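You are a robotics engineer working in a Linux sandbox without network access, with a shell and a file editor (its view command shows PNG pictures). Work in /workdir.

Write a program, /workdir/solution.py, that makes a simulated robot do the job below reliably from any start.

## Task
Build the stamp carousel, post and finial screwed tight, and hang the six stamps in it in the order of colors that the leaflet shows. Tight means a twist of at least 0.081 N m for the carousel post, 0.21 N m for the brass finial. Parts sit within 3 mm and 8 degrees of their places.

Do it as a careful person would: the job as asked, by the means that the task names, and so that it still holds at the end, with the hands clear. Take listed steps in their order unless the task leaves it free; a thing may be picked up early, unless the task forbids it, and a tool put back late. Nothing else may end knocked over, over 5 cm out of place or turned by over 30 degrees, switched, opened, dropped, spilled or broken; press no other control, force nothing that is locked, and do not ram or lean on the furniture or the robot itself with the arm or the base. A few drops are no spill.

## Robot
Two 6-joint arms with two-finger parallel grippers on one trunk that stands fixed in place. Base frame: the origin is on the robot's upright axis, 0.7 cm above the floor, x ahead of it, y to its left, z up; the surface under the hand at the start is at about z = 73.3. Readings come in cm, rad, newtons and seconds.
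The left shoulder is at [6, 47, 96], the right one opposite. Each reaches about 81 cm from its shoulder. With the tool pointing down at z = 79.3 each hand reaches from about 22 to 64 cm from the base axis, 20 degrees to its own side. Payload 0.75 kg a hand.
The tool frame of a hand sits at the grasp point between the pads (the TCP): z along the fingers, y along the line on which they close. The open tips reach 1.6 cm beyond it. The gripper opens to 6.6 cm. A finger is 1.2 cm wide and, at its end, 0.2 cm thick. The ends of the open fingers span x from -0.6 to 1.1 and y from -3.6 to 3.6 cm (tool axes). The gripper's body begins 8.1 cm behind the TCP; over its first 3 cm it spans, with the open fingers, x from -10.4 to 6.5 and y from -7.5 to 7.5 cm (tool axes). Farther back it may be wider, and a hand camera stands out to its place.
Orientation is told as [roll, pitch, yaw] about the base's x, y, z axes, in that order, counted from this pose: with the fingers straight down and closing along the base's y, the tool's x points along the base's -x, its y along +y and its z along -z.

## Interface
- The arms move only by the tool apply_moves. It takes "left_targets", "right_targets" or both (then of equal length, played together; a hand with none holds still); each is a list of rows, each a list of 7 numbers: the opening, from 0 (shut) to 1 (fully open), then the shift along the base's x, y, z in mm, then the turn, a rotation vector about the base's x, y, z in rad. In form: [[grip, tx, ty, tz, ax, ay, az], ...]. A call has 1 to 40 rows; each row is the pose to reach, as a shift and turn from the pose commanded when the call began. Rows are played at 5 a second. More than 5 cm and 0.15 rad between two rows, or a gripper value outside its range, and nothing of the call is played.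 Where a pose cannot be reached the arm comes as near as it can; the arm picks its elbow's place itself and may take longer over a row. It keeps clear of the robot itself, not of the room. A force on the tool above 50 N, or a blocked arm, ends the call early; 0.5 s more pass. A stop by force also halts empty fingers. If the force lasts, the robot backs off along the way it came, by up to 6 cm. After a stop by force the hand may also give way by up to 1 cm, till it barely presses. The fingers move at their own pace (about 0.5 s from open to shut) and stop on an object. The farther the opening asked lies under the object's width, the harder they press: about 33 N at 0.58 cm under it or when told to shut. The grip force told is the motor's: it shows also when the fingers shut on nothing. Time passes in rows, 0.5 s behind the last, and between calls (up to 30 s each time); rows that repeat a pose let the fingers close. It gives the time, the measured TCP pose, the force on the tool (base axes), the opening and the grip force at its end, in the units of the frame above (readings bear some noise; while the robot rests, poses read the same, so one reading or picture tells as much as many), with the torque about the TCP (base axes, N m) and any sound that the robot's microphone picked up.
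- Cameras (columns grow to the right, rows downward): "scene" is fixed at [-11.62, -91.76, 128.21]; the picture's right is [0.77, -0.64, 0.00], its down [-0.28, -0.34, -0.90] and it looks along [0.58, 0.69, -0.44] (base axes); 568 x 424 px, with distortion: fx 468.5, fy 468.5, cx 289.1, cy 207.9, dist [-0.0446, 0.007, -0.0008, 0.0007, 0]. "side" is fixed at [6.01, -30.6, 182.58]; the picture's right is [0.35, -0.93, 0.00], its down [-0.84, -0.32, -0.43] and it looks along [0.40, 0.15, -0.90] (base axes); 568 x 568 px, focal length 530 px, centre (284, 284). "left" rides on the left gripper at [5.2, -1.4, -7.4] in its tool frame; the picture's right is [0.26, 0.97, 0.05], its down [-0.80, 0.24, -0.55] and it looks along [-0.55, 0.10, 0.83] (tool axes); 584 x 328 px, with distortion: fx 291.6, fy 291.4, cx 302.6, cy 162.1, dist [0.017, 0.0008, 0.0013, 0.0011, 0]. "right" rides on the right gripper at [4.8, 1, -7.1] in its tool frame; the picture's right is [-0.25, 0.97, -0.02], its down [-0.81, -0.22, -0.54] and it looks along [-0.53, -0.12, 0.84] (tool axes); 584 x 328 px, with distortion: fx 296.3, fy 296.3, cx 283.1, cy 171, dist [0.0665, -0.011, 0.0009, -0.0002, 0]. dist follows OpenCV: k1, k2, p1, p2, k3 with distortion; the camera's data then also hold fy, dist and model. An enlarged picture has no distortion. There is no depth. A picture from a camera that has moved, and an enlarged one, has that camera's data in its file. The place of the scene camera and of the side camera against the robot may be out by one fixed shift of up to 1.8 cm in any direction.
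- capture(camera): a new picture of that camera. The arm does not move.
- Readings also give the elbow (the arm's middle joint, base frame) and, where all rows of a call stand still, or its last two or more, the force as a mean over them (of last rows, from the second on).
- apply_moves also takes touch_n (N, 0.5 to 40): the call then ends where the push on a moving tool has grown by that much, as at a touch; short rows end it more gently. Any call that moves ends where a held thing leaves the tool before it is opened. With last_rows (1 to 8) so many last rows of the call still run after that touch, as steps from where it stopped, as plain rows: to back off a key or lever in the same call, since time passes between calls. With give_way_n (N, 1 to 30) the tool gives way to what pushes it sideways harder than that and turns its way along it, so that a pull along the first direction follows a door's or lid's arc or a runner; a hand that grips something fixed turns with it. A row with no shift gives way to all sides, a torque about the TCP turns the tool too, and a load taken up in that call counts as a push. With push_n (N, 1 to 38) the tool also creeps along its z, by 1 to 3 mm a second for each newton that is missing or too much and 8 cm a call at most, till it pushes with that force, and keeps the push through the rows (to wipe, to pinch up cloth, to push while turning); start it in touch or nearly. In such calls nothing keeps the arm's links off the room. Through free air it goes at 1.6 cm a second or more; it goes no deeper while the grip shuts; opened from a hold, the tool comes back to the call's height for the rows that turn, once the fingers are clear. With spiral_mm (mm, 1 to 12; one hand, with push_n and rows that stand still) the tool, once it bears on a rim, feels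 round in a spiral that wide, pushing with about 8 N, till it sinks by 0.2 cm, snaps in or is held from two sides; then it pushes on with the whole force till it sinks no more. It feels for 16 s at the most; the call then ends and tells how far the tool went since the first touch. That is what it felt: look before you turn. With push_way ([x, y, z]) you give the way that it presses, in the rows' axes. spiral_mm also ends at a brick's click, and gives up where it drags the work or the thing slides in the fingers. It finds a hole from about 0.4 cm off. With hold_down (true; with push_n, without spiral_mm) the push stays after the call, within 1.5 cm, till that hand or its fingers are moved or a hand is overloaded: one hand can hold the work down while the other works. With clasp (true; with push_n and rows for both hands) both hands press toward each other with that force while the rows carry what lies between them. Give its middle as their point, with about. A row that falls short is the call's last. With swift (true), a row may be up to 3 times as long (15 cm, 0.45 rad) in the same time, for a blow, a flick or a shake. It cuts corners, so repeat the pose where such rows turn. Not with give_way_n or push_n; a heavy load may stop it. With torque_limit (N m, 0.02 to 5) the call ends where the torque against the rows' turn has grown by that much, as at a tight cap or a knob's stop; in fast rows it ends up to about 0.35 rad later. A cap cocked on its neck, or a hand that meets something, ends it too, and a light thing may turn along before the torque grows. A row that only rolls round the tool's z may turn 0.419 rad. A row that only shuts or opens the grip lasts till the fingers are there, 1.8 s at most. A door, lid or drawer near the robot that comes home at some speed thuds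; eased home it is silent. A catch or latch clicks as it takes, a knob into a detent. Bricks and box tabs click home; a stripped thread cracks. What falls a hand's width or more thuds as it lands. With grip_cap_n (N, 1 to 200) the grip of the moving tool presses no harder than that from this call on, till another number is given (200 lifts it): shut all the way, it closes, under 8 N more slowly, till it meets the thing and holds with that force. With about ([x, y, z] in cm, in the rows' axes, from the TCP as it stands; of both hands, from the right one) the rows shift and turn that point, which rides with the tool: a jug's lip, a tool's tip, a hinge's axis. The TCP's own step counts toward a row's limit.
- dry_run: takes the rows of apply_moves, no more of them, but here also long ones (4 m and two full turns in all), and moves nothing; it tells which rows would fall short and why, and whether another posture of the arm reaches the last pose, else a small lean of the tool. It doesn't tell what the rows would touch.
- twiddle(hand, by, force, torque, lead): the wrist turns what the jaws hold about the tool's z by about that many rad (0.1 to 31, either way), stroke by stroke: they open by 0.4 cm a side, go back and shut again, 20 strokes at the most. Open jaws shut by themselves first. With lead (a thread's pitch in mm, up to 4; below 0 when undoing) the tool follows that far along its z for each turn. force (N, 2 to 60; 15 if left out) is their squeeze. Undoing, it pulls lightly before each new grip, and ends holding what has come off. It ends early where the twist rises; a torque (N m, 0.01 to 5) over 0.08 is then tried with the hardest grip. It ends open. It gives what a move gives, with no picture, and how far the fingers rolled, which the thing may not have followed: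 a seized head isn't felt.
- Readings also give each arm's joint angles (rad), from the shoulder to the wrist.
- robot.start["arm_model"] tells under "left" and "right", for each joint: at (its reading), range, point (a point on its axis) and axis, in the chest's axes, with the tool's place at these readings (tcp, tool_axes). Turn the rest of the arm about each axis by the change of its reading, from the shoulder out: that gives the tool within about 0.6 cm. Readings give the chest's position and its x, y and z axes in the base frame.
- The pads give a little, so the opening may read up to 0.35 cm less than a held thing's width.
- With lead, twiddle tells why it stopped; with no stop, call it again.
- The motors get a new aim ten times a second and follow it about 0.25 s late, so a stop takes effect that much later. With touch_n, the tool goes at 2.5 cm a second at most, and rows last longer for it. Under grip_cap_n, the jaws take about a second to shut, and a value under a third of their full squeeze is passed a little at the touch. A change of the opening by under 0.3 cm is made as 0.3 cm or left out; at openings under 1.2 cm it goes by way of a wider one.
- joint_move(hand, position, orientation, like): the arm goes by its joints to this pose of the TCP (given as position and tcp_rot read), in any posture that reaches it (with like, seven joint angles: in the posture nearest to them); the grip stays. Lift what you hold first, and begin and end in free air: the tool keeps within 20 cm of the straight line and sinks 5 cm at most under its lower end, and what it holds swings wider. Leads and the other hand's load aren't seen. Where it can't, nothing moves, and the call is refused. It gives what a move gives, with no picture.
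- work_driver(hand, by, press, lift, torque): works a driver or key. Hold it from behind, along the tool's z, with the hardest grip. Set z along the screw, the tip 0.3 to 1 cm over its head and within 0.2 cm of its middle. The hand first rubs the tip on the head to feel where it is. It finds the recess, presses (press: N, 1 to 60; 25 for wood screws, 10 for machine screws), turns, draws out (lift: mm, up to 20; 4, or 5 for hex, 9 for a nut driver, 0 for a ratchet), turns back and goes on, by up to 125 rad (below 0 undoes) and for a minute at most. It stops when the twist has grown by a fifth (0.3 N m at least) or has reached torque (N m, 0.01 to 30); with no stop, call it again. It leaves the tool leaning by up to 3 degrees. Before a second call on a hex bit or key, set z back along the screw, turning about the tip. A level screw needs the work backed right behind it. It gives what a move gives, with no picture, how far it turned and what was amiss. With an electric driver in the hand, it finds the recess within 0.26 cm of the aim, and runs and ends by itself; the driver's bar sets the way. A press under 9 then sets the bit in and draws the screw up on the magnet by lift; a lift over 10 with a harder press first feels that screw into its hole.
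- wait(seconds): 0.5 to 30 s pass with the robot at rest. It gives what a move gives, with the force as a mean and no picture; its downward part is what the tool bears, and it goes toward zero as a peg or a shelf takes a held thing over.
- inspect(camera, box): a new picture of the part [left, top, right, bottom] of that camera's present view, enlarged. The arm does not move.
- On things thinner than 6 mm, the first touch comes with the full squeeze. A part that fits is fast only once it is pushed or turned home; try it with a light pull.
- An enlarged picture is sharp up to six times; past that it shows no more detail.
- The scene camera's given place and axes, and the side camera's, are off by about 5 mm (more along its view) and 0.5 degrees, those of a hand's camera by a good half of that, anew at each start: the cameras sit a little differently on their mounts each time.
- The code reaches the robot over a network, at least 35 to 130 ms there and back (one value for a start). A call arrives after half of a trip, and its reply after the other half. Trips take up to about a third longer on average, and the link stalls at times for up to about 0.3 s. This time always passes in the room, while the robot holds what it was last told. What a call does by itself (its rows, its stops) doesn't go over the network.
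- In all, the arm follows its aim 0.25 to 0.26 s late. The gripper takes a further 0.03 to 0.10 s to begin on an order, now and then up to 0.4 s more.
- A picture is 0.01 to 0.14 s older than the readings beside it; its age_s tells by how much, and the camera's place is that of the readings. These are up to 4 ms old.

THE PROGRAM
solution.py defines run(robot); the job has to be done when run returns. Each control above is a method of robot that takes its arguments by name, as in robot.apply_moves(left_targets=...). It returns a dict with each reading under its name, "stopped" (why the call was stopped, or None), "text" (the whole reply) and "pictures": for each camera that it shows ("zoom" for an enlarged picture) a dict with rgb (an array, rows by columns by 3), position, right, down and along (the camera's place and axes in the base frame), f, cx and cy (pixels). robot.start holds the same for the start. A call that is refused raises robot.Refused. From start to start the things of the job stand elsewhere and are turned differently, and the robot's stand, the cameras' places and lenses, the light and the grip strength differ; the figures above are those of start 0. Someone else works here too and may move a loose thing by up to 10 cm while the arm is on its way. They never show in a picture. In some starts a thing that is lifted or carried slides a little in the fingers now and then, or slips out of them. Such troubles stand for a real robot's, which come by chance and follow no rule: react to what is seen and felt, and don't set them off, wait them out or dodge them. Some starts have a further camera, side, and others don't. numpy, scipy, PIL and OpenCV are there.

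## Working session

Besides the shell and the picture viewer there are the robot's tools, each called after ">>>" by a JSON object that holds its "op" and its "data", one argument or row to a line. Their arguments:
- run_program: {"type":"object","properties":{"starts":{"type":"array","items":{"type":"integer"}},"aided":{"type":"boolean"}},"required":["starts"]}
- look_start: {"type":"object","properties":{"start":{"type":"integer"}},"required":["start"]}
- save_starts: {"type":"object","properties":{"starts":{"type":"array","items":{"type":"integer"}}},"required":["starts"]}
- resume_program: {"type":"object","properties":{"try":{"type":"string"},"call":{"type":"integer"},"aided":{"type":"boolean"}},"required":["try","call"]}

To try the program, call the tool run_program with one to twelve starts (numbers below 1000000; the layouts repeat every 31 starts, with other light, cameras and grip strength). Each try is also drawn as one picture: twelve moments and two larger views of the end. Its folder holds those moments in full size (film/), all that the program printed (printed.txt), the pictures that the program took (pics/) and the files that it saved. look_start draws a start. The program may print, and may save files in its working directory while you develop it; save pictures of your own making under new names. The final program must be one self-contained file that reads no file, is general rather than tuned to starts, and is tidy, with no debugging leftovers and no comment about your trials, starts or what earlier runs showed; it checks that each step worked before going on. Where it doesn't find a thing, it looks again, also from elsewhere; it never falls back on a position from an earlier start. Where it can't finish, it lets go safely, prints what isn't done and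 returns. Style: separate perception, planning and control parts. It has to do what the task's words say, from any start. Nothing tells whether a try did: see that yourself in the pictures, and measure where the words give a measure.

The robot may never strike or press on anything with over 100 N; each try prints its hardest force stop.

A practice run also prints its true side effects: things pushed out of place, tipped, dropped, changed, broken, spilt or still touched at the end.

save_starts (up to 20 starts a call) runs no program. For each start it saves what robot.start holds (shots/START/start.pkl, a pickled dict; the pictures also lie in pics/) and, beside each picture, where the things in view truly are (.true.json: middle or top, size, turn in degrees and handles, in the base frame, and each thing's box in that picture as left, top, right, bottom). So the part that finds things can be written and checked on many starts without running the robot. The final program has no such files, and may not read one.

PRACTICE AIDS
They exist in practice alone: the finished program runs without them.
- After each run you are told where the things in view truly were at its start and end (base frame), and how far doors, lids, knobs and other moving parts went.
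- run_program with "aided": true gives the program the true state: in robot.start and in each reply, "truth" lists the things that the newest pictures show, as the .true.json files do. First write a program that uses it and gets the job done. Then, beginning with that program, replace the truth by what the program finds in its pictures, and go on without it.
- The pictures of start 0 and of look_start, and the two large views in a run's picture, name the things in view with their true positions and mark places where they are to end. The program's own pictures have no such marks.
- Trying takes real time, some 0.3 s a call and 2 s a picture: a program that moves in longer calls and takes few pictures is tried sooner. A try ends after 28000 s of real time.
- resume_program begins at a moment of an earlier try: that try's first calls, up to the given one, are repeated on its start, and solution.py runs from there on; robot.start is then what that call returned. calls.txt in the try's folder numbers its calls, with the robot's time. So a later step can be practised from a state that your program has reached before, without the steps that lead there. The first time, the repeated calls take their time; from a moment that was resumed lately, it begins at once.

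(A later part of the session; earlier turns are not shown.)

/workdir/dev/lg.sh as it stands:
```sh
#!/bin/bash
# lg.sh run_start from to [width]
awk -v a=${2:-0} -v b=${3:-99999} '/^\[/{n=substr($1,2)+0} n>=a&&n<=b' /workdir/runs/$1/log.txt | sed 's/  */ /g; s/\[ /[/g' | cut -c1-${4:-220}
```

```bash
cd /workdir/dev && cat src/25_fit.py src/35_scene.py
```

```text
# ======================================================================================
# Perception: fitting a shape to the edges in pictures
# ======================================================================================

def in_sight(view, points, others):
    """Which points the picture shows, clear of its border, the fingers and other things."""
    pixels = view.project(points)
    clear = ((pixels > 4) & (pixels < view.size - 5)).all(axis=1)
    to_tool = inverse(view.tool)
    hand = hand_solid(round(view.opening, 1))
    clear[clear] = ~hand.hides(place(to_tool, view.eye), place(to_tool, points[clear]), 0.12)
    for other in [*others, *view.carried]:
        if np.any(norm(np.cross(unit(points - view.eye), other.middle - view.eye)) < other.reach + 0.5):
            clear[clear] = ~other.hides(view.eye, points[clear], 0.08)
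    return clear


def edge_points(view, thing, count):
    """Points spread over the edges that a thing shows, the edges' way in the picture, and which are on its outline."""
    starts, ends, outline = thing.shape.edges_seen(thing.own(view.eye))
    starts, ends = thing.points(starts), thing.points(ends)
    spans = view.project(ends) - view.project(starts)
    way = np.r_[0, np.cumsum(np.minimum(norm(spans), 600))]
    stations = np.interp((np.arange(count) + 0.5) / count * way[-1], way, np.arange(len(way)))
    edge = stations.astype(int)
    points = starts[edge] + (stations - edge)[:, None] * (ends - starts)[edge]
    bare = ~thing.hides(view.eye, points, -0.04)
    return points[bare], unit(spans[edge[bare]]), outline[edge[bare]]


def share_in_sight(view, thing, others):
    """How much of a thing's outline a picture shows."""
    starts, ends, outline = thing.shape.edges_seen(thing.own(view.eye))
    clear = in_sight(view, thing.points((starts + ends)[outline] / 2), others)
    return np.average(clear, weights=norm(ends - starts)[outline])


class EdgeProbes:
    """Short lines across a thing's expected edges in one picture, and the edges that they meet."""

    HALF = 22

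    def __init__(self, view, thing, others, count):
        points, along, outline = edge_points(view, thing, count)
        keep = in_sight(view, points, others)
        self.share = keep.sum() / max(len(keep), 1)
        if self.share < 0.25:
            points, along, outline = edge_points(view, thing, 3 * count)
            keep = in_sight(view, points, others)
        self.view, self.points, self.along, self.outline = view, points[keep], along[keep], outline[keep]
        self.across = self.along[:, ::-1] * [1, -1]
        self.pixels = view.project(self.points)
        self.density = view.focal[0] / norm(thing.middle - view.eye)
        slopes = np.column_stack([np.sum((view.project(self.points + 0.01 * axis) - self.pixels) * self.across, axis=1)
                                  for axis in np.eye(3)]) / 0.01
        lever = self.points - thing.pose[:3, 3]
        self.jacobian = np.column_stack([slopes, np.cross(lever, slopes), np.sum(lever * slopes, axis=1)])
        self.step = self.strength = self.fine = None

    def feel(self, reach):
        """Looks for edges up to `reach` pixels to either side."""
        self.step = max(reach / self.HALF, 0.7)
        offsets = np.arange(-self.HALF - 2, self.HALF + 3) * self.step
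        lines = self.pixels[:, None] + offsets[:, None] * self.across[:, None]
        image = self.view.softened(self.step)
        sideways = max(self.step, 1.5) * self.along[:, None]
        before, middle, after = (sample(image, lines + k * sideways) for k in (-1, 0, 1))
        mean = (before + middle + after) / 3
        rise = norm(mean[:, 2:] - mean[:, :-2])
        slant = norm(after - before)[:, 2:-2] * self.step / max(self.step, 1.5)
        low, top, high = rise[:, :-2], rise[:, 1:-1], rise[:, 2:]
        contrast = np.maximum(top - 1.5 * slant, 0) * (top > low) * (top >= high)
        self.strength = (contrast ** 2 / (contrast ** 2 + 7.0 ** 2)
                         * (0.6 + 0.4 * top / np.maximum(top.max(axis=1, keepdims=True), 1e-6))).astype(np.float32)
        self.fine = (np.arange(-self.HALF, self.HALF + 1) + peak_offset(low, top, high)) * self.step


class Fit:
    """A thing's pose (and size) fitted to pictures.

    `spread` tells how far the guess may be out: three shifts and three turns in `axes`, and the size.
    `quality` is the share of the outline in sight that lies on edges, `seen` how many whole outlines are in sight.
    `gone` tells that the newest picture should show the thing there and does not.
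    """

    VIEW_ERROR = 0.05
    SHARES = (1.0, 0.4, 0.12, 0.04)     # of the spread, over which one round after the other searches

    def __init__(self, guess, views, spread, others=(), axes=np.eye(3), count=160):
        self.thing, self.views, self.others, self.count = guess.at(guess.pose), views, others, count
        self.basis = np.eye(7)
        self.basis[:3, :3] = self.basis[3:6, 3:6] = axes[:3, :3]
        self.basis *= spread
        self.moved = np.zeros(7)
        self.quality, self.seen, self.gone = 0.0, 0.0, False

    @property
    def evidence(self):
        return self.quality * self.seen / (self.seen + 0.4)

    @property
    def convincing(self):
        return self.quality > 0.25 and self.seen > 0.02 and not self.gone

    def solve(self, shares=SHARES):
        dice = np.random.default_rng(0)
        for share in shares:
            probes = [EdgeProbes(view, self.thing, self.others, self.count) for view in self.views
                      if any(view.shows(point, -self.thing.reach / 2) for point in self.thing.skin[::25])]
            probes = [own for own in probes if len(own.points) >= 8]
            if not probes:
                self.quality = self.seen = 0.0
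                break
            self._improve(probes, share, dice)
        return self

    def _improve(self, probes, share, dice):
        blocks = []
        for k, own in enumerate(probes):
            block = np.zeros((len(own.points), 7 + 2 * len(probes)))
            block[:, :7] = own.jacobian @ self.basis
            block[:, 7 + 2 * k:9 + 2 * k] = own.across * own.density * self.VIEW_ERROR * (len(probes) > 1)
            own.feel(2.2 * share * np.percentile(norm(block[:, :7]), 80) + 0.1 * own.density)
            blocks.append(block)
        jacobian = np.vstack(blocks)
        strength, fine = np.vstack([own.strength for own in probes]), np.vstack([own.fine for own in probes])
        steps = np.concatenate([np.full(len(own.points), own.step) for own in probes])
        blur = np.concatenate([np.full(len(own.points), max(0.7 * own.step, 0.015 * own.density)) for own in probes])
        outline = np.concatenate([own.outline for own in probes])
        weights = np.where(outline, 0.25, 0.12)
        prior = np.r_[self.moved, np.zeros(2 * len(probes))]
        change = np.zeros(len(prior))
        change[:7] = self._search(jacobian[:, :7] / steps[:, None], strength * weights[:, None], share, dice)
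        for width in (3.0, 2.4, 1.9, 1.5, 1.2, 1.0):
            off = fine - (jacobian @ change)[:, None]
            pull = strength * np.exp(-0.5 * (off / (width * blur[:, None])) ** 2)
            trust = weights / (pull.sum(axis=1) + 0.15) / (width * blur) ** 2
            change += np.linalg.solve((jacobian.T * trust * pull.sum(axis=1)) @ jacobian + np.eye(len(prior)),
                                      jacobian.T @ (trust * np.sum(pull * off, axis=1)) - prior - change)
        hits = np.max(strength * (abs(off) < 2 * blur[:, None]), axis=1)
        self.quality = np.sum(hits * outline) / max(outline.sum(), 1)
        self.seen, newest = sum(own.share for own in probes), probes[-1]
        self.gone = newest.share > 0.15 and hits[-len(newest.outline):] @ newest.outline < 0.2 * newest.outline.sum()
        self.moved += change[:7]
        step = self.basis @ change[:7]
        self.thing.pose = shifted(turned(self.thing.pose, step[3:6]), step[:3])
        self.thing.scale *= 1 + step[6]

    def _search(self, jacobian, strength, share, dice):
        """The change that lays most probes on edges, by ever narrower random search."""
        best, rows = np.zeros((1, 7)), np.arange(len(strength)) * strength.shape[1]
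        for size, width in ((1.0, 2.5), (0.4, 1.6), (0.15, 1.1)):
            gain = np.minimum(cv2.GaussianBlur(strength, (13, 1), width) * 2.5 * width, strength.max(axis=1)[:, None])
            gain[:, [0, -1]] = 0
            tries = np.vstack([best, best[dice.integers(len(best), size=300)] + dice.normal(0, size * share, (300, 7))])
            columns = np.clip(tries @ jacobian.T + EdgeProbes.HALF + 0.5, 0, 2 * EdgeProbes.HALF).astype(int)
            scores = 2 * gain.ravel()[rows + columns].sum(axis=1) - 0.5 * np.sum((tries + self.moved) ** 2, axis=1)
            best = tries[np.argsort(-scores)[:6]]
        return best[0]


def freedom(level=0.0, height=0.0, tilt=0.0, yaw=0.0, size=0.0):
    """The spread of a fit."""
    return np.array([level, level, height, tilt, tilt, yaw, size])


def straightened(thing):
    return thing.at(turned(thing.pose, turn_onto(thing.pose[:3, 2], UP), thing.middle))


def look_alikes(thing):
    """Other poses in which the thing has much the same outline, and how much more they are free to turn."""
    if thing.kind == "disc":
        return [(turned(thing.pose, yaw * thing.pose[:3, 2]), freedom(yaw=0.05)) for yaw in (-0.4, -0.2, 0.2, 0.4)]
    if thing.kind == "finial":
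        turns = [thing.pose[:3, :3] @ heading(k * np.pi / 4) * 0.5 for k in range(8)]
        return [(turned(thing.pose, turn, thing.middle), freedom(tilt=0.15)) for turn in turns]
    return []


def refit(guess, views, spread, others, axes=np.eye(3), mishaps=()):
    """A fit near the guess; or, if clearly better, one of a look-alike, a wider search or a pose after a mishap."""
    def fit_from(pose, spread, shares=Fit.SHARES):
        return Fit(guess.at(pose), views, spread, others, axes).solve(shares)

    def winner(rivals, margin):
        rival = max([fit, *rivals], key=lambda own: own.evidence)
        return rival if rival.quality > max(fit.quality + margin, 0.4) else fit

    fit = fit_from(guess.pose, spread)
    if fit.quality < 0.6:
        fit = winner([fit_from(guess.pose, 3 * spread, (*Fit.SHARES, 0.015))]
                     + [fit_from(pose, spread) for pose in mishaps], 0.12)
    if fit.quality < 0.8:
        fit = winner([fit_from(pose, spread + more) for pose, more in look_alikes(fit.thing)],
                     0.12 if len(views) > 1 else 0.17)
    return fit


# ======================================================================================
# Perception: finding the parts on the table
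# ======================================================================================

class Search:
    """Seeks shapes on the table by how well their outlines run along edges in several pictures."""

    CORNER, STEP, TILE, TILES = np.array([10.0, -75.0]), 0.3, 32, (8, 14)

    def __init__(self, views, table, known):
        self.views, self.table, self.known = views, table, list(known)
        self.fields = [self._edge_field(view) for view in views]
        cells = np.moveaxis(np.indices(np.array(self.TILES) * self.TILE), 0, 2)
        self.grid = np.dstack([self.CORNER + self.STEP * cells, np.full(cells.shape[:2], table)])

    @staticmethod
    def _edge_field(view):
        """Each pixel's edge as a vector of twice its angle, of length 1 for a clear edge; and a weight."""
        image = view.softened(2.0)
        dx, dy = cv2.Sobel(image, -1, 1, 0, scale=1 / 8), cv2.Sobel(image, -1, 0, 1, scale=1 / 8)
        xx, xy, yy = (cv2.GaussianBlur(np.sum(product, axis=2), (0, 0), 0.8) for product in (dx * dx, dx * dy, dy * dy))
        power = xx + yy + 6.0 ** 2
        return np.dstack([yy - xx, -2 * xy, power]) / power[..., None]

    def _open_fields(self):
        """The edge fields without the fingers and the things that are known."""
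        fields = []
        for view, field in zip(self.views, self.fields):
            pixels = np.dstack(np.meshgrid(*(np.arange(1.5, size, 4) for size in view.size)))
            clear = in_sight(view, view.eye + 80 * view.rays(pixels.reshape(-1, 2)), self.known)
            clear = cv2.erode(clear.reshape(pixels.shape[:2]).astype(np.float32), np.ones((3, 3)))
            fields.append(field * cv2.resize(clear, tuple(view.size))[..., None])
        return fields

    def spots_like(self, template, count):
        """The points of the table where a thing, posed about the origin, best matches the pictures."""
        sums, fields = np.zeros(self.grid.shape[:2] + (2,), np.float32), self._open_fields()
        for i, j in np.ndindex(self.TILES):
            tile = np.s_[i * self.TILE:(i + 1) * self.TILE, j * self.TILE:(j + 1) * self.TILE]
            middle = self.grid[tile].mean(axis=(0, 1))
            thing, shifts = template.at(shifted(template.pose, middle)), (self.grid[tile] - middle).reshape(-1, 3)
            for view, field in zip(self.views, fields):
                if view.shows(thing.middle, -5) and norm(middle - view.eye) < 62:
                    points, along, outline = edge_points(view, thing, 30)
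                    (x, y), values = along[outline].T, sample(field, view.project(points[outline, None] + shifts))
                    match = (x * x - y * y) @ values[..., 0] + 2 * x * y @ values[..., 1]
                    sums[tile] += np.column_stack([match, values[..., 2].sum(axis=0)]).reshape(self.TILE, -1, 2) / len(x)
        scores = sums[..., 0] / (sums[..., 1] + 0.8)
        return [self.grid[i, j] for i, j in peaks(scores, 6, count) if scores[i, j] > 0.15]

    def flats(self, height):
        """The pictures laid on a level plane, and where on it they show anything."""
        return map(np.array, zip(*[laid_flat(view, self.grid + height * UP, self.known) for view in self.views]))

    def dark_spots(self, height, count):
        """The points of the table over which, at a height, there is something large, round and dark."""
        images, masks = self.flats(height)
        image = np.where(masks.any(axis=0)[..., None], masked_median(images, masks), np.float32(90))
        return [self.grid[i, j] for i, j in peaks(dark_rounds(image, 4.4 / self.STEP, 7.8 / self.STEP), 20, count)]

    def flat_ground(self, foot):
        """Points of the green table and of the wooden boards, and how far all round each the ground is flat."""
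        images, masks = self.flats(0.0)
        logs = np.log(np.array([cv2.GaussianBlur(image, (0, 0), 1.0) for image in images]) + 5)
        greenness, warmth = logs[..., 1] - logs[..., 0], logs[..., 0] - logs[..., 2]
        away = self.grid - foot.level(0)
        mostly_table = (abs(away[..., 0] - 14) < 22) & (abs(away[..., 1]) < 48)
        for camera in {id(view.errors) for view in self.views}:
            own = np.array([id(view.errors) == camera for view in self.views])
            if np.any(masks[own] & mostly_table):
                greenness[own] -= np.percentile(greenness[own][masks[own] & mostly_table], 75)
< truncated lines 271-285 >
...     fits = [Fit(thing.at(shifted(pose, spot)), self.views, spread, self.known, count=70).solve((1.0,))
                for pose in poses]
        fits = [fit.solve((0.5, 0.15, 0.05)) for fit in sorted(fits, key=lambda fit: -fit.evidence)[:2]]
        return max(fits, key=lambda fit: fit.evidence)

    def fit_near(self, thing):
        return self.best_fit(thing, np.zeros(3), [thing.pose], freedom(0.3, 0.2, 0.03 * (lean(thing.pose) > 0.01), 0.1))

    def fits_for(self, thing, poses, spread, count):
        """The best fits at the spots that look most like the thing in the first of the poses."""
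        return [self.best_fit(thing, spot, poses, spread) for spot in self.spots_like(thing.at(poses[0]), count)]

    def accept(self, fits, count, least):
        """The things of the best fits that are good enough and do not overlap; they count as known from now on."""
        found = []
        for fit in sorted(fits, key=lambda fit: -fit.evidence):
            if len(found) < count and fit.evidence > least and not any(map(fit.thing.overlaps, self.known)):
                found.append(fit.thing)
                self.known.append(fit.thing)
        return found


def yawed(pose, count, period=2 * np.pi):
    return [upright(np.zeros(3), k * period / count) @ pose for k in range(count)]


DISC_TURNS = yawed(np.eye(4), 4, np.pi / 3)


def resting(thing, tilt, roll=0.0):
    """The pose of a thing that rests on the ground with its axis tilted, with its grip over the origin."""
    thing = thing.at(make_pose(axes=rotation([tilt, 0, 0]) @ rotation(roll * UP)))
    lowest = thing.points(thing.shape.solid.corners)[:, 2].min()
    return shifted(thing.pose, -np.r_[thing.level(GRIPS[thing.kind].height)[:2], lowest])


def lying(thing):
    return resting(thing, 1.52 if thing.kind == "stamp" else np.pi / 2)


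def colour_at(points, views, others):
    seen = np.vstack([sample(view.rgb, view.project(points))[in_sight(view, points, others)] for view in views])
    return np.median(seen, axis=0) if len(seen) else np.full(3, 128.0)


class Scene:
    """What is known of the table and of the things that are not in a hand. `mounted` things make up the carousel."""

    def __init__(self, leaflet):
        self.things, self.mounted = {"leaflet": leaflet}, ["foot"]
        self.table, self.scale = leaflet.skin[:, 2].min(), None
        self.spots = self.room = None
        self.last_seen, self.first_views = {}, []

    @property
    def next_part(self):
        return next((name for name in PARTS if name not in self.mounted), None)

    def others(self, *names):
        return [thing for name, thing in self.things.items() if name not in names]

    def obstacles(self, *without):
        return np.vstack([thing.skin for thing in self.others(*without)])

    def peril(self, points):
        """By how much points are nearer to the table's edge than is safe for a thing that may fall."""
        borders = ConvexHull(self.spots[self.room > 4, :2]).equations
        return np.maximum(0, 9 + (points[..., :2] @ borders[:, :2].T + borders[:, 2]).max(axis=-1))

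    def put(self, thing):
        """Notes a thing's pose. What is mounted moves as one, but a screwed part may run along its thread."""
        if thing.name in self.mounted and thing.name in self.things:
            motion = thing.pose @ inverse(self.things[thing.name].pose)
            motion[2, 3] *= thing.name not in SCREWS
            for name in self.mounted:
                self.things[name] = self.things[name].at(motion @ self.things[name].pose)
        self.things[thing.name] = self.last_seen[thing.name] = thing
        return thing

    def take(self, name):
        """Takes a thing out of the scene."""
        self.mounted = [other for other in self.mounted if other != name]
        return self.things.pop(name)

    def mount(self, name):
        """Makes a thing a part of the carousel."""
        thing = straightened(self.things[name])
        if name in PARTS:
            foot = self.things["foot"]
            self.put(foot.at(shifted(foot.pose, (thing.middle - foot.middle) * [1, 1, 0])))
        self.things[name] = thing
        self.mounted.append(name)

    def measure(self, name, views, spread):
        """Fits a thing afresh near where it is thought to be."""
        fit = refit(self.things[name], views, spread, self.others(name))
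        if not fit.convincing:
            raise Trouble(f"{fit.thing} is not where it was seen")
        return self.put(fit.thing)

    def measure_carousel(self, views, level):
        if "disc" in self.mounted:
            return self.measure("disc", views, freedom(level, 0.5 * level, yaw=0.2 * level))
        return self.measure("foot", views, freedom(level, 0.3 * level))

    def count_seats(self, views):
        """The disc looks the same after a sixth of a turn; the stamps in it tell how it stands."""
        hung, centre = [self.things[name] for name in self.mounted if name in COLOURS], self.things["disc"].middle

        def evidence(turn):
            stamps = [stamp.at(turned(stamp.pose, turn, centre)) for stamp in hung]
            return sum(Fit(stamp, views, freedom(0.15, 0.1), self.others(*COLOURS), count=70).solve().evidence
                       for stamp in stamps) - 0.15 * turn.any()

        turn = max((k * np.pi / 3 * UP for k in range(6)), key=evidence)
        self.put(self.things["disc"].at(turned(self.things["disc"].pose, turn, centre)))

    def stud_top(self, name):
        """The top of the thread that the post or the finial goes on."""
        if name == "post":
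            return self.things["foot"].level(SHAPES["foot"].height)
        return self.things["disc"].level(SHAPES["post"].height - POST_SHOULDER)

    def seat(self, number):
        """The pose of a stamp that hangs in a seat of the disc, with its y axis outward. Seats count clockwise."""
        disc = self.things["disc"]
        angle = -number * np.pi / 3
        return upright(disc.points(SEAT_RADIUS * heading(angle) + (PLATE_TOP - KNOB_UNDERSIDE) * UP),
                       azimuth(disc.pose[:3, 0]) + angle - np.pi / 2)

    def seat_for(self, stamp, number):
        """That one of a seat's two poses which is nearer to a stamp's."""
        seat = self.seat(number)
        return turned(seat, np.pi * UP * (seat[:3, 0] @ stamp.pose[:3, 0] < 0))

    def is_in_slot(self, name, number):
        return norm(self.things[name].level(0) - self.seat(number)[:3, 3]) < 2.5

    def sits_well(self, name, number):
        stamp = self.things[name]
        seated = stamp.at(self.seat_for(stamp, number))
        offset = stamp.level(KNOB_UNDERSIDE) - seated.level(KNOB_UNDERSIDE)
        return (norm(offset[:2]) < 0.23 and abs(offset[2]) < 0.3
                and norm(rotation_vector(stamp.pose @ inverse(seated.pose))) < np.radians(5.5))


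class Survey:
    """Finds the carousel and the loose things in pictures from high over the table, and notes them in the scene."""

    PLAIN = 0.45        # evidence with which a fit is taken at once; fainter ones get what is left over
    FAINT = {"disc": 0.37, "stamp": 0.31, "post": 0.29, "finial": 0.37}

    def __init__(self, scene, views):
        self.scene, self.views = scene, views
        self.search = Search(views, scene.table, [scene.things["leaflet"]])

    def run(self, thorough):
        """Returns the names of what is not seen. If thorough, it seeks things in odd places and poses, too."""
        scene = self.scene
        if not self._find_carousel():
            return ["foot"]
        loose = [Thing(name, scene.scale) for name in PARTS + COLOURS if name not in scene.mounted]
        scene.things = {name: scene.things[name] for name in ["leaflet", *scene.mounted]}
        self.search = search = Search(self.views, scene.table, scene.others())
        rounds = []
        for kind, usual, odd in (("disc", self._discs, self._odd_discs), ("stamp", self._stamps, self._odd_stamps),
                                 ("post", self._posts, self._odd_posts), ("finial", self._finials, self._odd_finials)):
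            wanted = [thing for thing in loose if thing.kind == kind]
            if wanted:
                fits = [search.fit_near(scene.last_seen[own.name]) for own in wanted if own.name in scene.last_seen]
                fits += usual(*wanted)
                if thorough:
                    fits += [fit for fit in odd(*wanted) if fit.evidence > self.FAINT[kind] and self._is_new(fit)]
                rounds.append((wanted, fits, search.accept(fits, len(wanted), self.PLAIN)))
        for wanted, fits, found in rounds:
            found += search.accept(fits, len(wanted) - len(found), self.FAINT[wanted[0].kind] + 0.05 * (not thorough))
            self._note(found, [thing.name for thing in wanted])
        scene.spots, scene.room = search.flat_ground(scene.things["foot"])
        return [thing.name for thing in loose if thing.name not in scene.things]

    def _is_new(self, fit):
        """Whether the edges that a fit lies on were not yet there before the work began."""
        before = Fit(fit.thing, self.scene.first_views, freedom(0.2, 0.2), count=70).solve((1.0, 0.2))
        return before.quality < 0.65 * fit.quality

    def _colour(self, thing, points):
        return colour_at(points, self.views, [other for other in self.search.known if other is not thing])

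    def _true_end_up(self, finial):
        """The pose of a finial that stands on one of its ends: a dark spot on top is its bore."""
        half = finial.shape.height * finial.scale / 2 * UP
        spot, ring = (self._colour(finial, finial.middle + half + lathe((radius, 0))[0]).sum() for radius in (0.12, 0.7))
        return turned(make_pose(finial.middle - half), [np.pi * (spot < 0.6 * ring), 0, 0], finial.middle)

    def _note(self, found, names):
        scene = self.scene
        if found and found[0].kind == "stamp":
            knob = box((-0.4, 0.4), (-0.4, 0.4), (KNOB_MIDDLE - 0.4, KNOB_MIDDLE + 0.4))
            names = name_colours([self._colour(own, own.points(knob)) for own in found], names)
        for name, own in zip(names, found):
            on_end = name == "finial" and abs(own.pose[2, 2]) > 0.92
            thing = scene.put(Thing(name, scene.scale, self._true_end_up(own) if on_end else own.pose))
            if name in SCREWS and lean(thing.pose) < 0.25:
                scene.put(straightened(thing))
                if name == scene.next_part and norm(thing.level(0.3) - scene.stud_top(name)) < 0.7:
                    scene.mount(name)

    def _find_carousel(self):
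        scene, search = self.scene, self.search
        if scene.next_part == "disc" and "disc" not in scene.things:
            fit = search.best_fit(Thing("disc", scene.scale), scene.things["post"].level(POST_SHOULDER), DISC_TURNS,
                                  freedom(0.5, 0.2, yaw=0.15))
            if fit.evidence > 0.42:
                scene.mount(scene.put(fit.thing).name)
        thing, poses, spread, spots, least = Thing("foot"), [np.eye(4)], freedom(0.8, 0.6, size=0.05), [], 0.58
        if scene.scale:
            thing, least = (scene.things["disc"], 0.3) if "disc" in scene.mounted else (scene.things["foot"], 0.42)
            spots = [np.r_[thing.pose[:2, 3], scene.table]]
            poses = [turned(shifted(thing.pose, -spots[0]), yaw * UP) for yaw in np.linspace(-0.4, 0.4, 5)]
            spread = freedom(0.8, 0.2, yaw=0.1)
        spots += search.dark_spots(poses[0][2, 3] + 0.6, 3)
        for found in search.accept([search.best_fit(thing, spot, poses, spread) for spot in spots], 1, least):
            scene.scale = scene.put(found).scale
            scene.table = scene.things["foot"].pose[2, 3]
            if "disc" in scene.mounted:
                scene.count_seats(self.views)
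            return True
        return False

    def _discs(self, disc):
        return [self.search.best_fit(disc, spot + 0.4 * UP, DISC_TURNS, freedom(0.8, 0.4, 0.04, 0.15))
                for spot in self.search.dark_spots(0.7, 3)]

    def _odd_discs(self, disc):
        return [self.search.best_fit(disc, spot + 0.9 * UP, DISC_TURNS, freedom(1.2, 0.8, 0.15, 0.15))
                for spot in self.search.dark_spots(0.7, 3)]

    def _by_knobs(self, stamps, height, poses, spread):
        """Fits of a stamp at the spots where a knob seems to be."""
        stamp = stamps[0]
        middle = stamp.at(poses[0]).level(KNOB_MIDDLE) + height * UP
        knob = Thing("knob", stamp.scale, make_pose(middle - KNOB_MIDDLE * stamp.scale * UP))
        return [self.search.best_fit(stamp, spot + height * UP, poses, spread)
                for spot in self.search.spots_like(knob, len(stamps) + 2)]

    def _stamps(self, *stamps):
        return (self._by_knobs(stamps, 0.3, yawed(np.eye(4), 4, np.pi), freedom(0.3, 0.4, yaw=0.35))
                + self._by_knobs(stamps, 0.3, yawed(lying(stamps[0]), 12), freedom(0.4, 0.3, 0.03, 0.25)))

    def _odd_stamps(self, *stamps):
        askew = [pose for tilt, roll in ((1.25, 0), (1.8, 0), (1.75, np.pi / 2))
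                 for pose in yawed(resting(stamps[0], tilt, roll), 12)]
        fits = self._by_knobs(stamps, 1.2, yawed(np.eye(4), 4, np.pi), freedom(0.4, 0.4, 0.15, 0.35))
        for poses in (askew, askew[::-1]):
            fits += self._by_knobs(stamps, 0.3, poses, freedom(0.5, 0.5, 0.15, 0.25))
        if "disc" in self.scene.mounted:
            fits += [self.search.best_fit(stamps[0], 0.6 * seat[:3, 1], [seat], freedom(0.5, 0.15, 0.03, 0.2))
                     for seat in map(self.scene.seat, range(6))]
        return fits

    def _on_its_stud(self, part):
        if part.name != self.scene.next_part:
            return []
        return [self.search.fit_near(part.at(make_pose(self.scene.stud_top(part.name) - 0.3 * UP)))]

    def _posts(self, post):
        return self.search.fits_for(post, [make_pose(0.4 * UP)], freedom(0.3, 0.4), 3)

    def _odd_posts(self, post):
        fits = self._on_its_stud(post)
        for pose in yawed(shifted(lying(post), 0.3 * UP), 18, np.pi):
            fits += self.search.fits_for(post, yawed(pose, 2), freedom(0.5, 0.3, 0.04, 0.08), 2)
        return fits

    def _finials(self, finial):
        return self.search.fits_for(finial, [make_pose(0.4 * UP)], freedom(0.3, 0.4, 0.25), 3)

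    def _odd_finials(self, finial):
        scene, fits, heights = self.scene, self._on_its_stud(finial), [0.4]
        if "disc" in scene.mounted:
            heights.append(scene.things["disc"].level(PLATE_TOP)[2] - scene.table)
        for height in heights:
            poses = [make_pose(height * UP), shifted(resting(finial, np.pi), height * UP)]
            fits += self.search.fits_for(finial, poses, freedom(0.3, 0.4, 0.25), 3)
            for pose in yawed(shifted(lying(finial), height * UP), 6, np.pi):
                fits += self.search.fits_for(finial, yawed(pose, 2), freedom(0.3, 0.4, 0.05, 0.25), 2)
        return fits
```

```bash
cd /workdir/dev && ./lg.sh 035_start9 280 320 200; cat h_log.py h2.py
```

```text
[280] bear 0 moved [-0. -0.4 0.1] right p[39.57 -9.38 85.82] lean[-0.19 -0.23] F[-0.1 -0.9 -0.1] M[0.03 -0.34 0.13] w1.84 g19
[284] fit q0.52 s0.9 post p[39.44 -9.21 77.08] lean[-0. 0.] yaw-96 s1.066 d [-2.4 1.1 -0.9] vsT [0 6 0] Tyaw -175 tilt 0
[284] fit q0.53 s0.9 post p[39.45 -9.2 77.06] lean[-0. 0.] yaw-96 s1.066 d [-2.2 1.2 -1.2] vsT [0 6 0] Tyaw -175 tilt 0
[285] move err [1. -1.1 -0.8] right p[39.79 -9.04 85.53] lean[-0.15 -0.02] F[-11.8 -15. 0. ] M[-0.29 0.15 0.02] w3.45 g0
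[288] settle True 3 [0.5 -0.5 -0.6]
[289] shut -0.09 right p[39.83 -9.01 85.53] lean[-0.21 -0.18] F[-0.6 -1.5 5.1] M[-0.52 0.31 0.01] w1.83 g32
[290] bear 7.0 moved [0.2 -0. -0.1] right p[39.85 -9.02 85.52] lean[-0.13 -0.09] F[8.7 7.8 18.7] M[-0.47 0.65 0.02] w1.83 g33
[295] bear 0 moved [-0.2 0.4 -0.1] right p[39.82 -8.96 85.52] lean[-0.07 -0.18] F[-6.1 -5.4 -9.8] M[-0.34 -0.2 0.12] w1.83 g33
[296] turn 0.19231047401691378 moved [4. 4.9 -1.9] 22 22* [4.4 4. -6. ] foo[39.4, -9.7, 76.1]/-60/0 pos[39.4, -9.7, 83.9]/-176/0
[297] move err [-0.6 -0.6 -0.5] right p[39.84 -8.91 88.58] lean[0.27 0.28] F[-2.1 -2.6 -8.7] M[0.23 -0.2 -0.02] w3.44 g0
[298] move err [-0.1 0.1 -0.6] right p[39.81 -8.92 91.52] lean[0.24 0.3 ] F[-1.3 -0.8 -7.7] M[0.29 -0.21 -0.04] w3.44 g0
[299] go right [0.85 0.55 1.17 -0. 1.42 -2. ] [0.2 0.7 1.7]
[302] go right [0.85 0.55 1.17 -0. 1.42 -0. ] [0.5 0.4 1.8]
[305] go right [0.85 0.55 1.17 -0. 1.42 2. ] [1.4 -0.2 0.2]
[307] fit q0.30 s2.6 post p[39.24 -9.33 76.77] lean[-0. 0.] yaw-96 s1.066 d [-2. -1.1 -3.2] vsT [-2 4 -3] Tyaw -176 tilt 0
[307] fit q0.29 s2.6 post p[39.19 -9.33 76.64] lean[-0. 0.] yaw-96 s1.066 d [-2.4 -1.1 -4.5] vsT [-2 4 -4] Tyaw -176 tilt 0
[307] TROUBLE the post is not where it was seen
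[310] go right [-0.09 -0.39 2.03 0. 1.4 -0. ] [1.5 0.5 0.3]
[311] go left [-0.03 -0.06 1.72 0. 1.68 0. ] [-0.4 0.2 1.5]
[314] go left [0.45 -0.06 1.72 0. 1.68 0. ] [-0.5 -0.1 1.8]
[317] go left [0.94 -0.06 1.72 0. 1.68 0. ] [-0.4 -0.2 0.8]
[320] go left [1.05 0.58 0.8 0. 2.01 -0. ] [-0.5 0.7 1.1]

# ---- development harness
import pickle,time,sys,os,traceback
cv2.setNumThreads(1)
np.set_printoptions(precision=2,suppress=True,linewidth=200)
_LOG=None;TRUTH={};VIEWS=[];CALLS=[];NCALL=[0]
def log(*a):
    global _LOG
    if _LOG is None: _LOG=open('log.txt','w')
    print('[%d]'%NCALL[0],*a,file=_LOG,flush=True)
_call=Link.call
_std=('_position','_tcp_rot','_ft_force','_mean force','_moment','_gripper_width','_finger_force','_joint angles','_elbow')
def _logged(self,name,**k):
    NCALL[0]+=1
    r=_call(self,name,**k)
    CALLS.append((NCALL[0],name,k,{a:b for a,b in r.items() if a not in('pictures','text')}))
    TRUTH.update({t['name']:t for t in r.get('truth',[])})
    x={a:b for a,b in r.items() if b is not None and not a.endswith(_std) and a not in('text','clock','truth','pictures','taken','chest position','chest axes','stops so far') and 'allow a turn' not in a and 'stopped in' not in a and name!='inspect'}
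    if x: log('   reply',name,{a:b for a,b in k.items() if 'targets' not in a},x)
    return r
Link.call=_logged
_view0=Arm._view
def _v(self,p):
    v=_view0(self,p);v.number=NCALL[0];v.side=self.side;VIEWS.append(v);return v
Arm._view=_v
def state(a): return '%s p%s lean%s F%s M%s w%.2f g%.0f'%(a.side,a.pose[:3,3],np.degrees(a.pose[:2,2]),a.read('ft_force'),a.read('moment'),a.opening,a.read('finger_force'))
NAMES={'carousel foot':'foot','carousel post':'post','stamp holder disc':'disc','brass finial':'finial',**{c+' office stamp':c for c in COLOURS}}
LONG={v:k for k,v in NAMES.items()}
def tr(n): t=TRUTH.get(LONG[n]);return t and 'TRUE %s %s yaw %s tilt %s z %s'%(n,t['centre'],t['yaw'],t['tilt'],t['foot_top_z'])
def show(t): return '%s p%s lean%s yaw%.0f s%.3f'%(t.name,t.pose[:3,3],np.degrees(t.pose[:2,2]),np.degrees(azimuth(t.pose[:3,0])),t.scale)
def _mod(): sys.modules.setdefault(__name__,type(sys)(__name__)).__dict__.update(globals())
def dump(o,f): _mod();pickle.dump(o,open(f,'wb'))
def undump(f): _mod();return pickle.load(open(f,'rb'))
Link.__getstate__=lambda s:{'robot':None}
Thing.__getstate__=lambda s:(s.name,s.scale,s.pose)
Thing.__setstate__=lambda s,x:s.__init__(*x)

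def truthgap(t):
    x=TRUTH.get(LONG.get(t.name))
    return x and 'vsT %s Tyaw %d tilt %d'%(((t.middle-x['centre'])*10).round().astype(int),x['yaw'],x['tilt'])
def brief(*ns): return ' '.join('%s%s/%d/%d'%(n[:3],TRUTH[LONG[n]]['centre'],TRUTH[LONG[n]]['yaw'],TRUTH[LONG[n]]['tilt']) for n in ns if LONG[n] in TRUTH)
def hook(cls,name,after=None,before=None):
    f=getattr(cls,name)
    def g(*a,**k):
        b=before and before(*a,**k);r=f(*a,**k)
        if after: after(r,b,*a,**k)
        return r
    g.__name__=name;setattr(cls,name,g)
def _fit(r,b,f,*a):
    if f.count>100:
        log('   fit q%.2f s%.1f'%(f.quality,f.seen),show(f.thing),'d',((f.thing.middle-b)*10).round(1),truthgap(f.thing));f.views[-1].__dict__.setdefault('fits',[]).append(f.thing.at(f.thing.pose.copy()))
hook(Fit,'solve',_fit,lambda f,*a:f.thing.middle)
hook(Calibration,'solve',lambda r,b,c:log('cal %.2f'%c.misfit,c.point,*[np.r_[np.degrees(e.values[:6]),e.values[6:9]*10].round(1) for e in c.errors]))
hook(Survey,'run',lambda r,b,s,*a,**k:log('SURVEY missing',r,'table %.1f s %s'%(s.scene.table,s.scene.scale),*['\n      %s %s'%(show(t),truthgap(t)) for t in s.scene.things.values()]))
hook(Search,'accept',lambda r,b,s,fits,*a:log('   accept',len(r),fits and fits[0].thing.kind,np.array(sorted([f.evidence for f in fits])[::-1][:9])))
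hook(Transfer,'first_hop',lambda h,b,*a:log('HOP',h.name,h.side,'tilt %d cost %.1f'%(180-np.degrees(lean(h.grasp)),h.cost),h.goal[:3,3],h.final))
hook(Hand,'go',lambda r,b,h,q:log('   go',h.arm.side,q,((h.arm.pose-h.arm.kinematics.forward(q))[:3,3]*10).round(1)))
hook(Hand,'move',lambda r,b,h,P,*a,**k:log('   move err',((h.arm.pose-P)[:3,3]*10).round(1),state(h.arm)))
hook(Hand,'look',lambda r,b,h,*a:h.load and log('   in hand',h.load.level(GRIPS[h.load.kind].height),np.degrees(h.load.pose[:3,2]).round(1),'w',h.arm.opening))
hook(Hand,'shut_on',lambda r,b,h,t,*a:log('   shut %.2f'%(h.arm.opening-GRIPS[t.kind].width*t.scale),state(h.arm)))
hook(Arm,'settle',lambda r,b,a,P,*x,**k:log('   settle',r,NCALL[0]-b,((a.pose-P)[:3,3]*10).round(1)),lambda *a,**k:NCALL[0])
hook(Arm,'bear',lambda r,b,a,F:log('   bear',F,'moved',((a.pose[:3,3]-b)*10).round(1),state(a)),lambda a,F:a.pose[:3,3])
TW=[]
hook(Arm,'twist',lambda r,b,a,n=1:(not TW or TW[-1][0]!=NCALL[0]) and TW.append((NCALL[0],'%d%s'%(r*100,'*'*(n>1)))))
def _tw(r,b,s,*a,**k): log('   turn',r,'moved',((s.arm.pose[:3,3]-b)*10).round(1),' '.join(x[1] for x in TW),s.arm.read('ft_force'),brief('foot',s.name));TW.clear()
for _n in('_turn','_tighten'): hook(Screwing,_n,_tw,lambda s,*a,**k:s.arm.pose[:3,3])
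hook(Screwing,'_look_at_both',lambda r,b,s,*a:log('   MOUTH',((s.hand.held.level(0)-s.scene.stud_top(s.name))*10).round(1),brief('foot',s.name)))
def _sits(r,b,s,name,number):
    t=s.things[name];p=t.at(s.seat_for(t,number));S=s.seat(number);log('   SITS',r,((t.level(4.3)-p.level(4.3))@S[:3,:3]*10).round(1),np.degrees(rotation_vector(t.pose@inverse(p.pose))).round(1),trueseat(name,s.scale))
def trueseat(n,sc):
    if LONG[n] not in TRUTH: return ''
    d,t=TRUTH[LONG['disc']],TRUTH[LONG[n]];v=np.array(t['centre'])-d['centre'];a=np.degrees(azimuth(v));da=wrap(a-d['yaw'],60)
    return 'TRUE tan %.1f rad %.1f dz %.1f yaw %.0f tilt %d'%(-np.radians(da)*52,(norm(v[:2])-5.2*sc)*10,v[2],wrap(t['yaw']-(a-da)-90,180),t['tilt'])
hook(Scene,'sits_well',_sits)
def _ti(self,*a): Exception.__init__(self,*a);log('TROUBLE',*a)
Trouble.__init__=_ti
def _ck(job,step,*a):
    job.arms[0].link.call('wait',seconds=.5);log('STEP',job.steps[0][0],'cpu %d'%time.process_time());dump((job,TRUTH),'ck_%d.pkl'%NCALL[0])
hook(Job,'insist',None,_ck)
def _att(action,*a):
    try: action(*a)
    except Trouble as t: print('Trouble',t);return False
    except Exception: log('Error',traceback.format_exc());print('ERR');return False
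    return True
Job.attempt=staticmethod(_att)
def run(robot):
    try:
        f=open('/workdir/dev/resume.txt').read().strip()
        if f:
            job,T=undump('/workdir/runs/'+f);TRUTH.update(T);l=job.arms[0].link;l.robot=robot;l.readings=robot.start;NCALL[0]=int(f[:-4].split('_')[-1])
        else: job=Job(robot)
        r=job.run();log('END',r);print('left:',r)
    except Exception: log(traceback.format_exc());print('ERR')
    dump(VIEWS,'views.pkl');dump(({a:b for a,b in robot.start.items() if a!='pictures'},CALLS),'calls.pkl')
```

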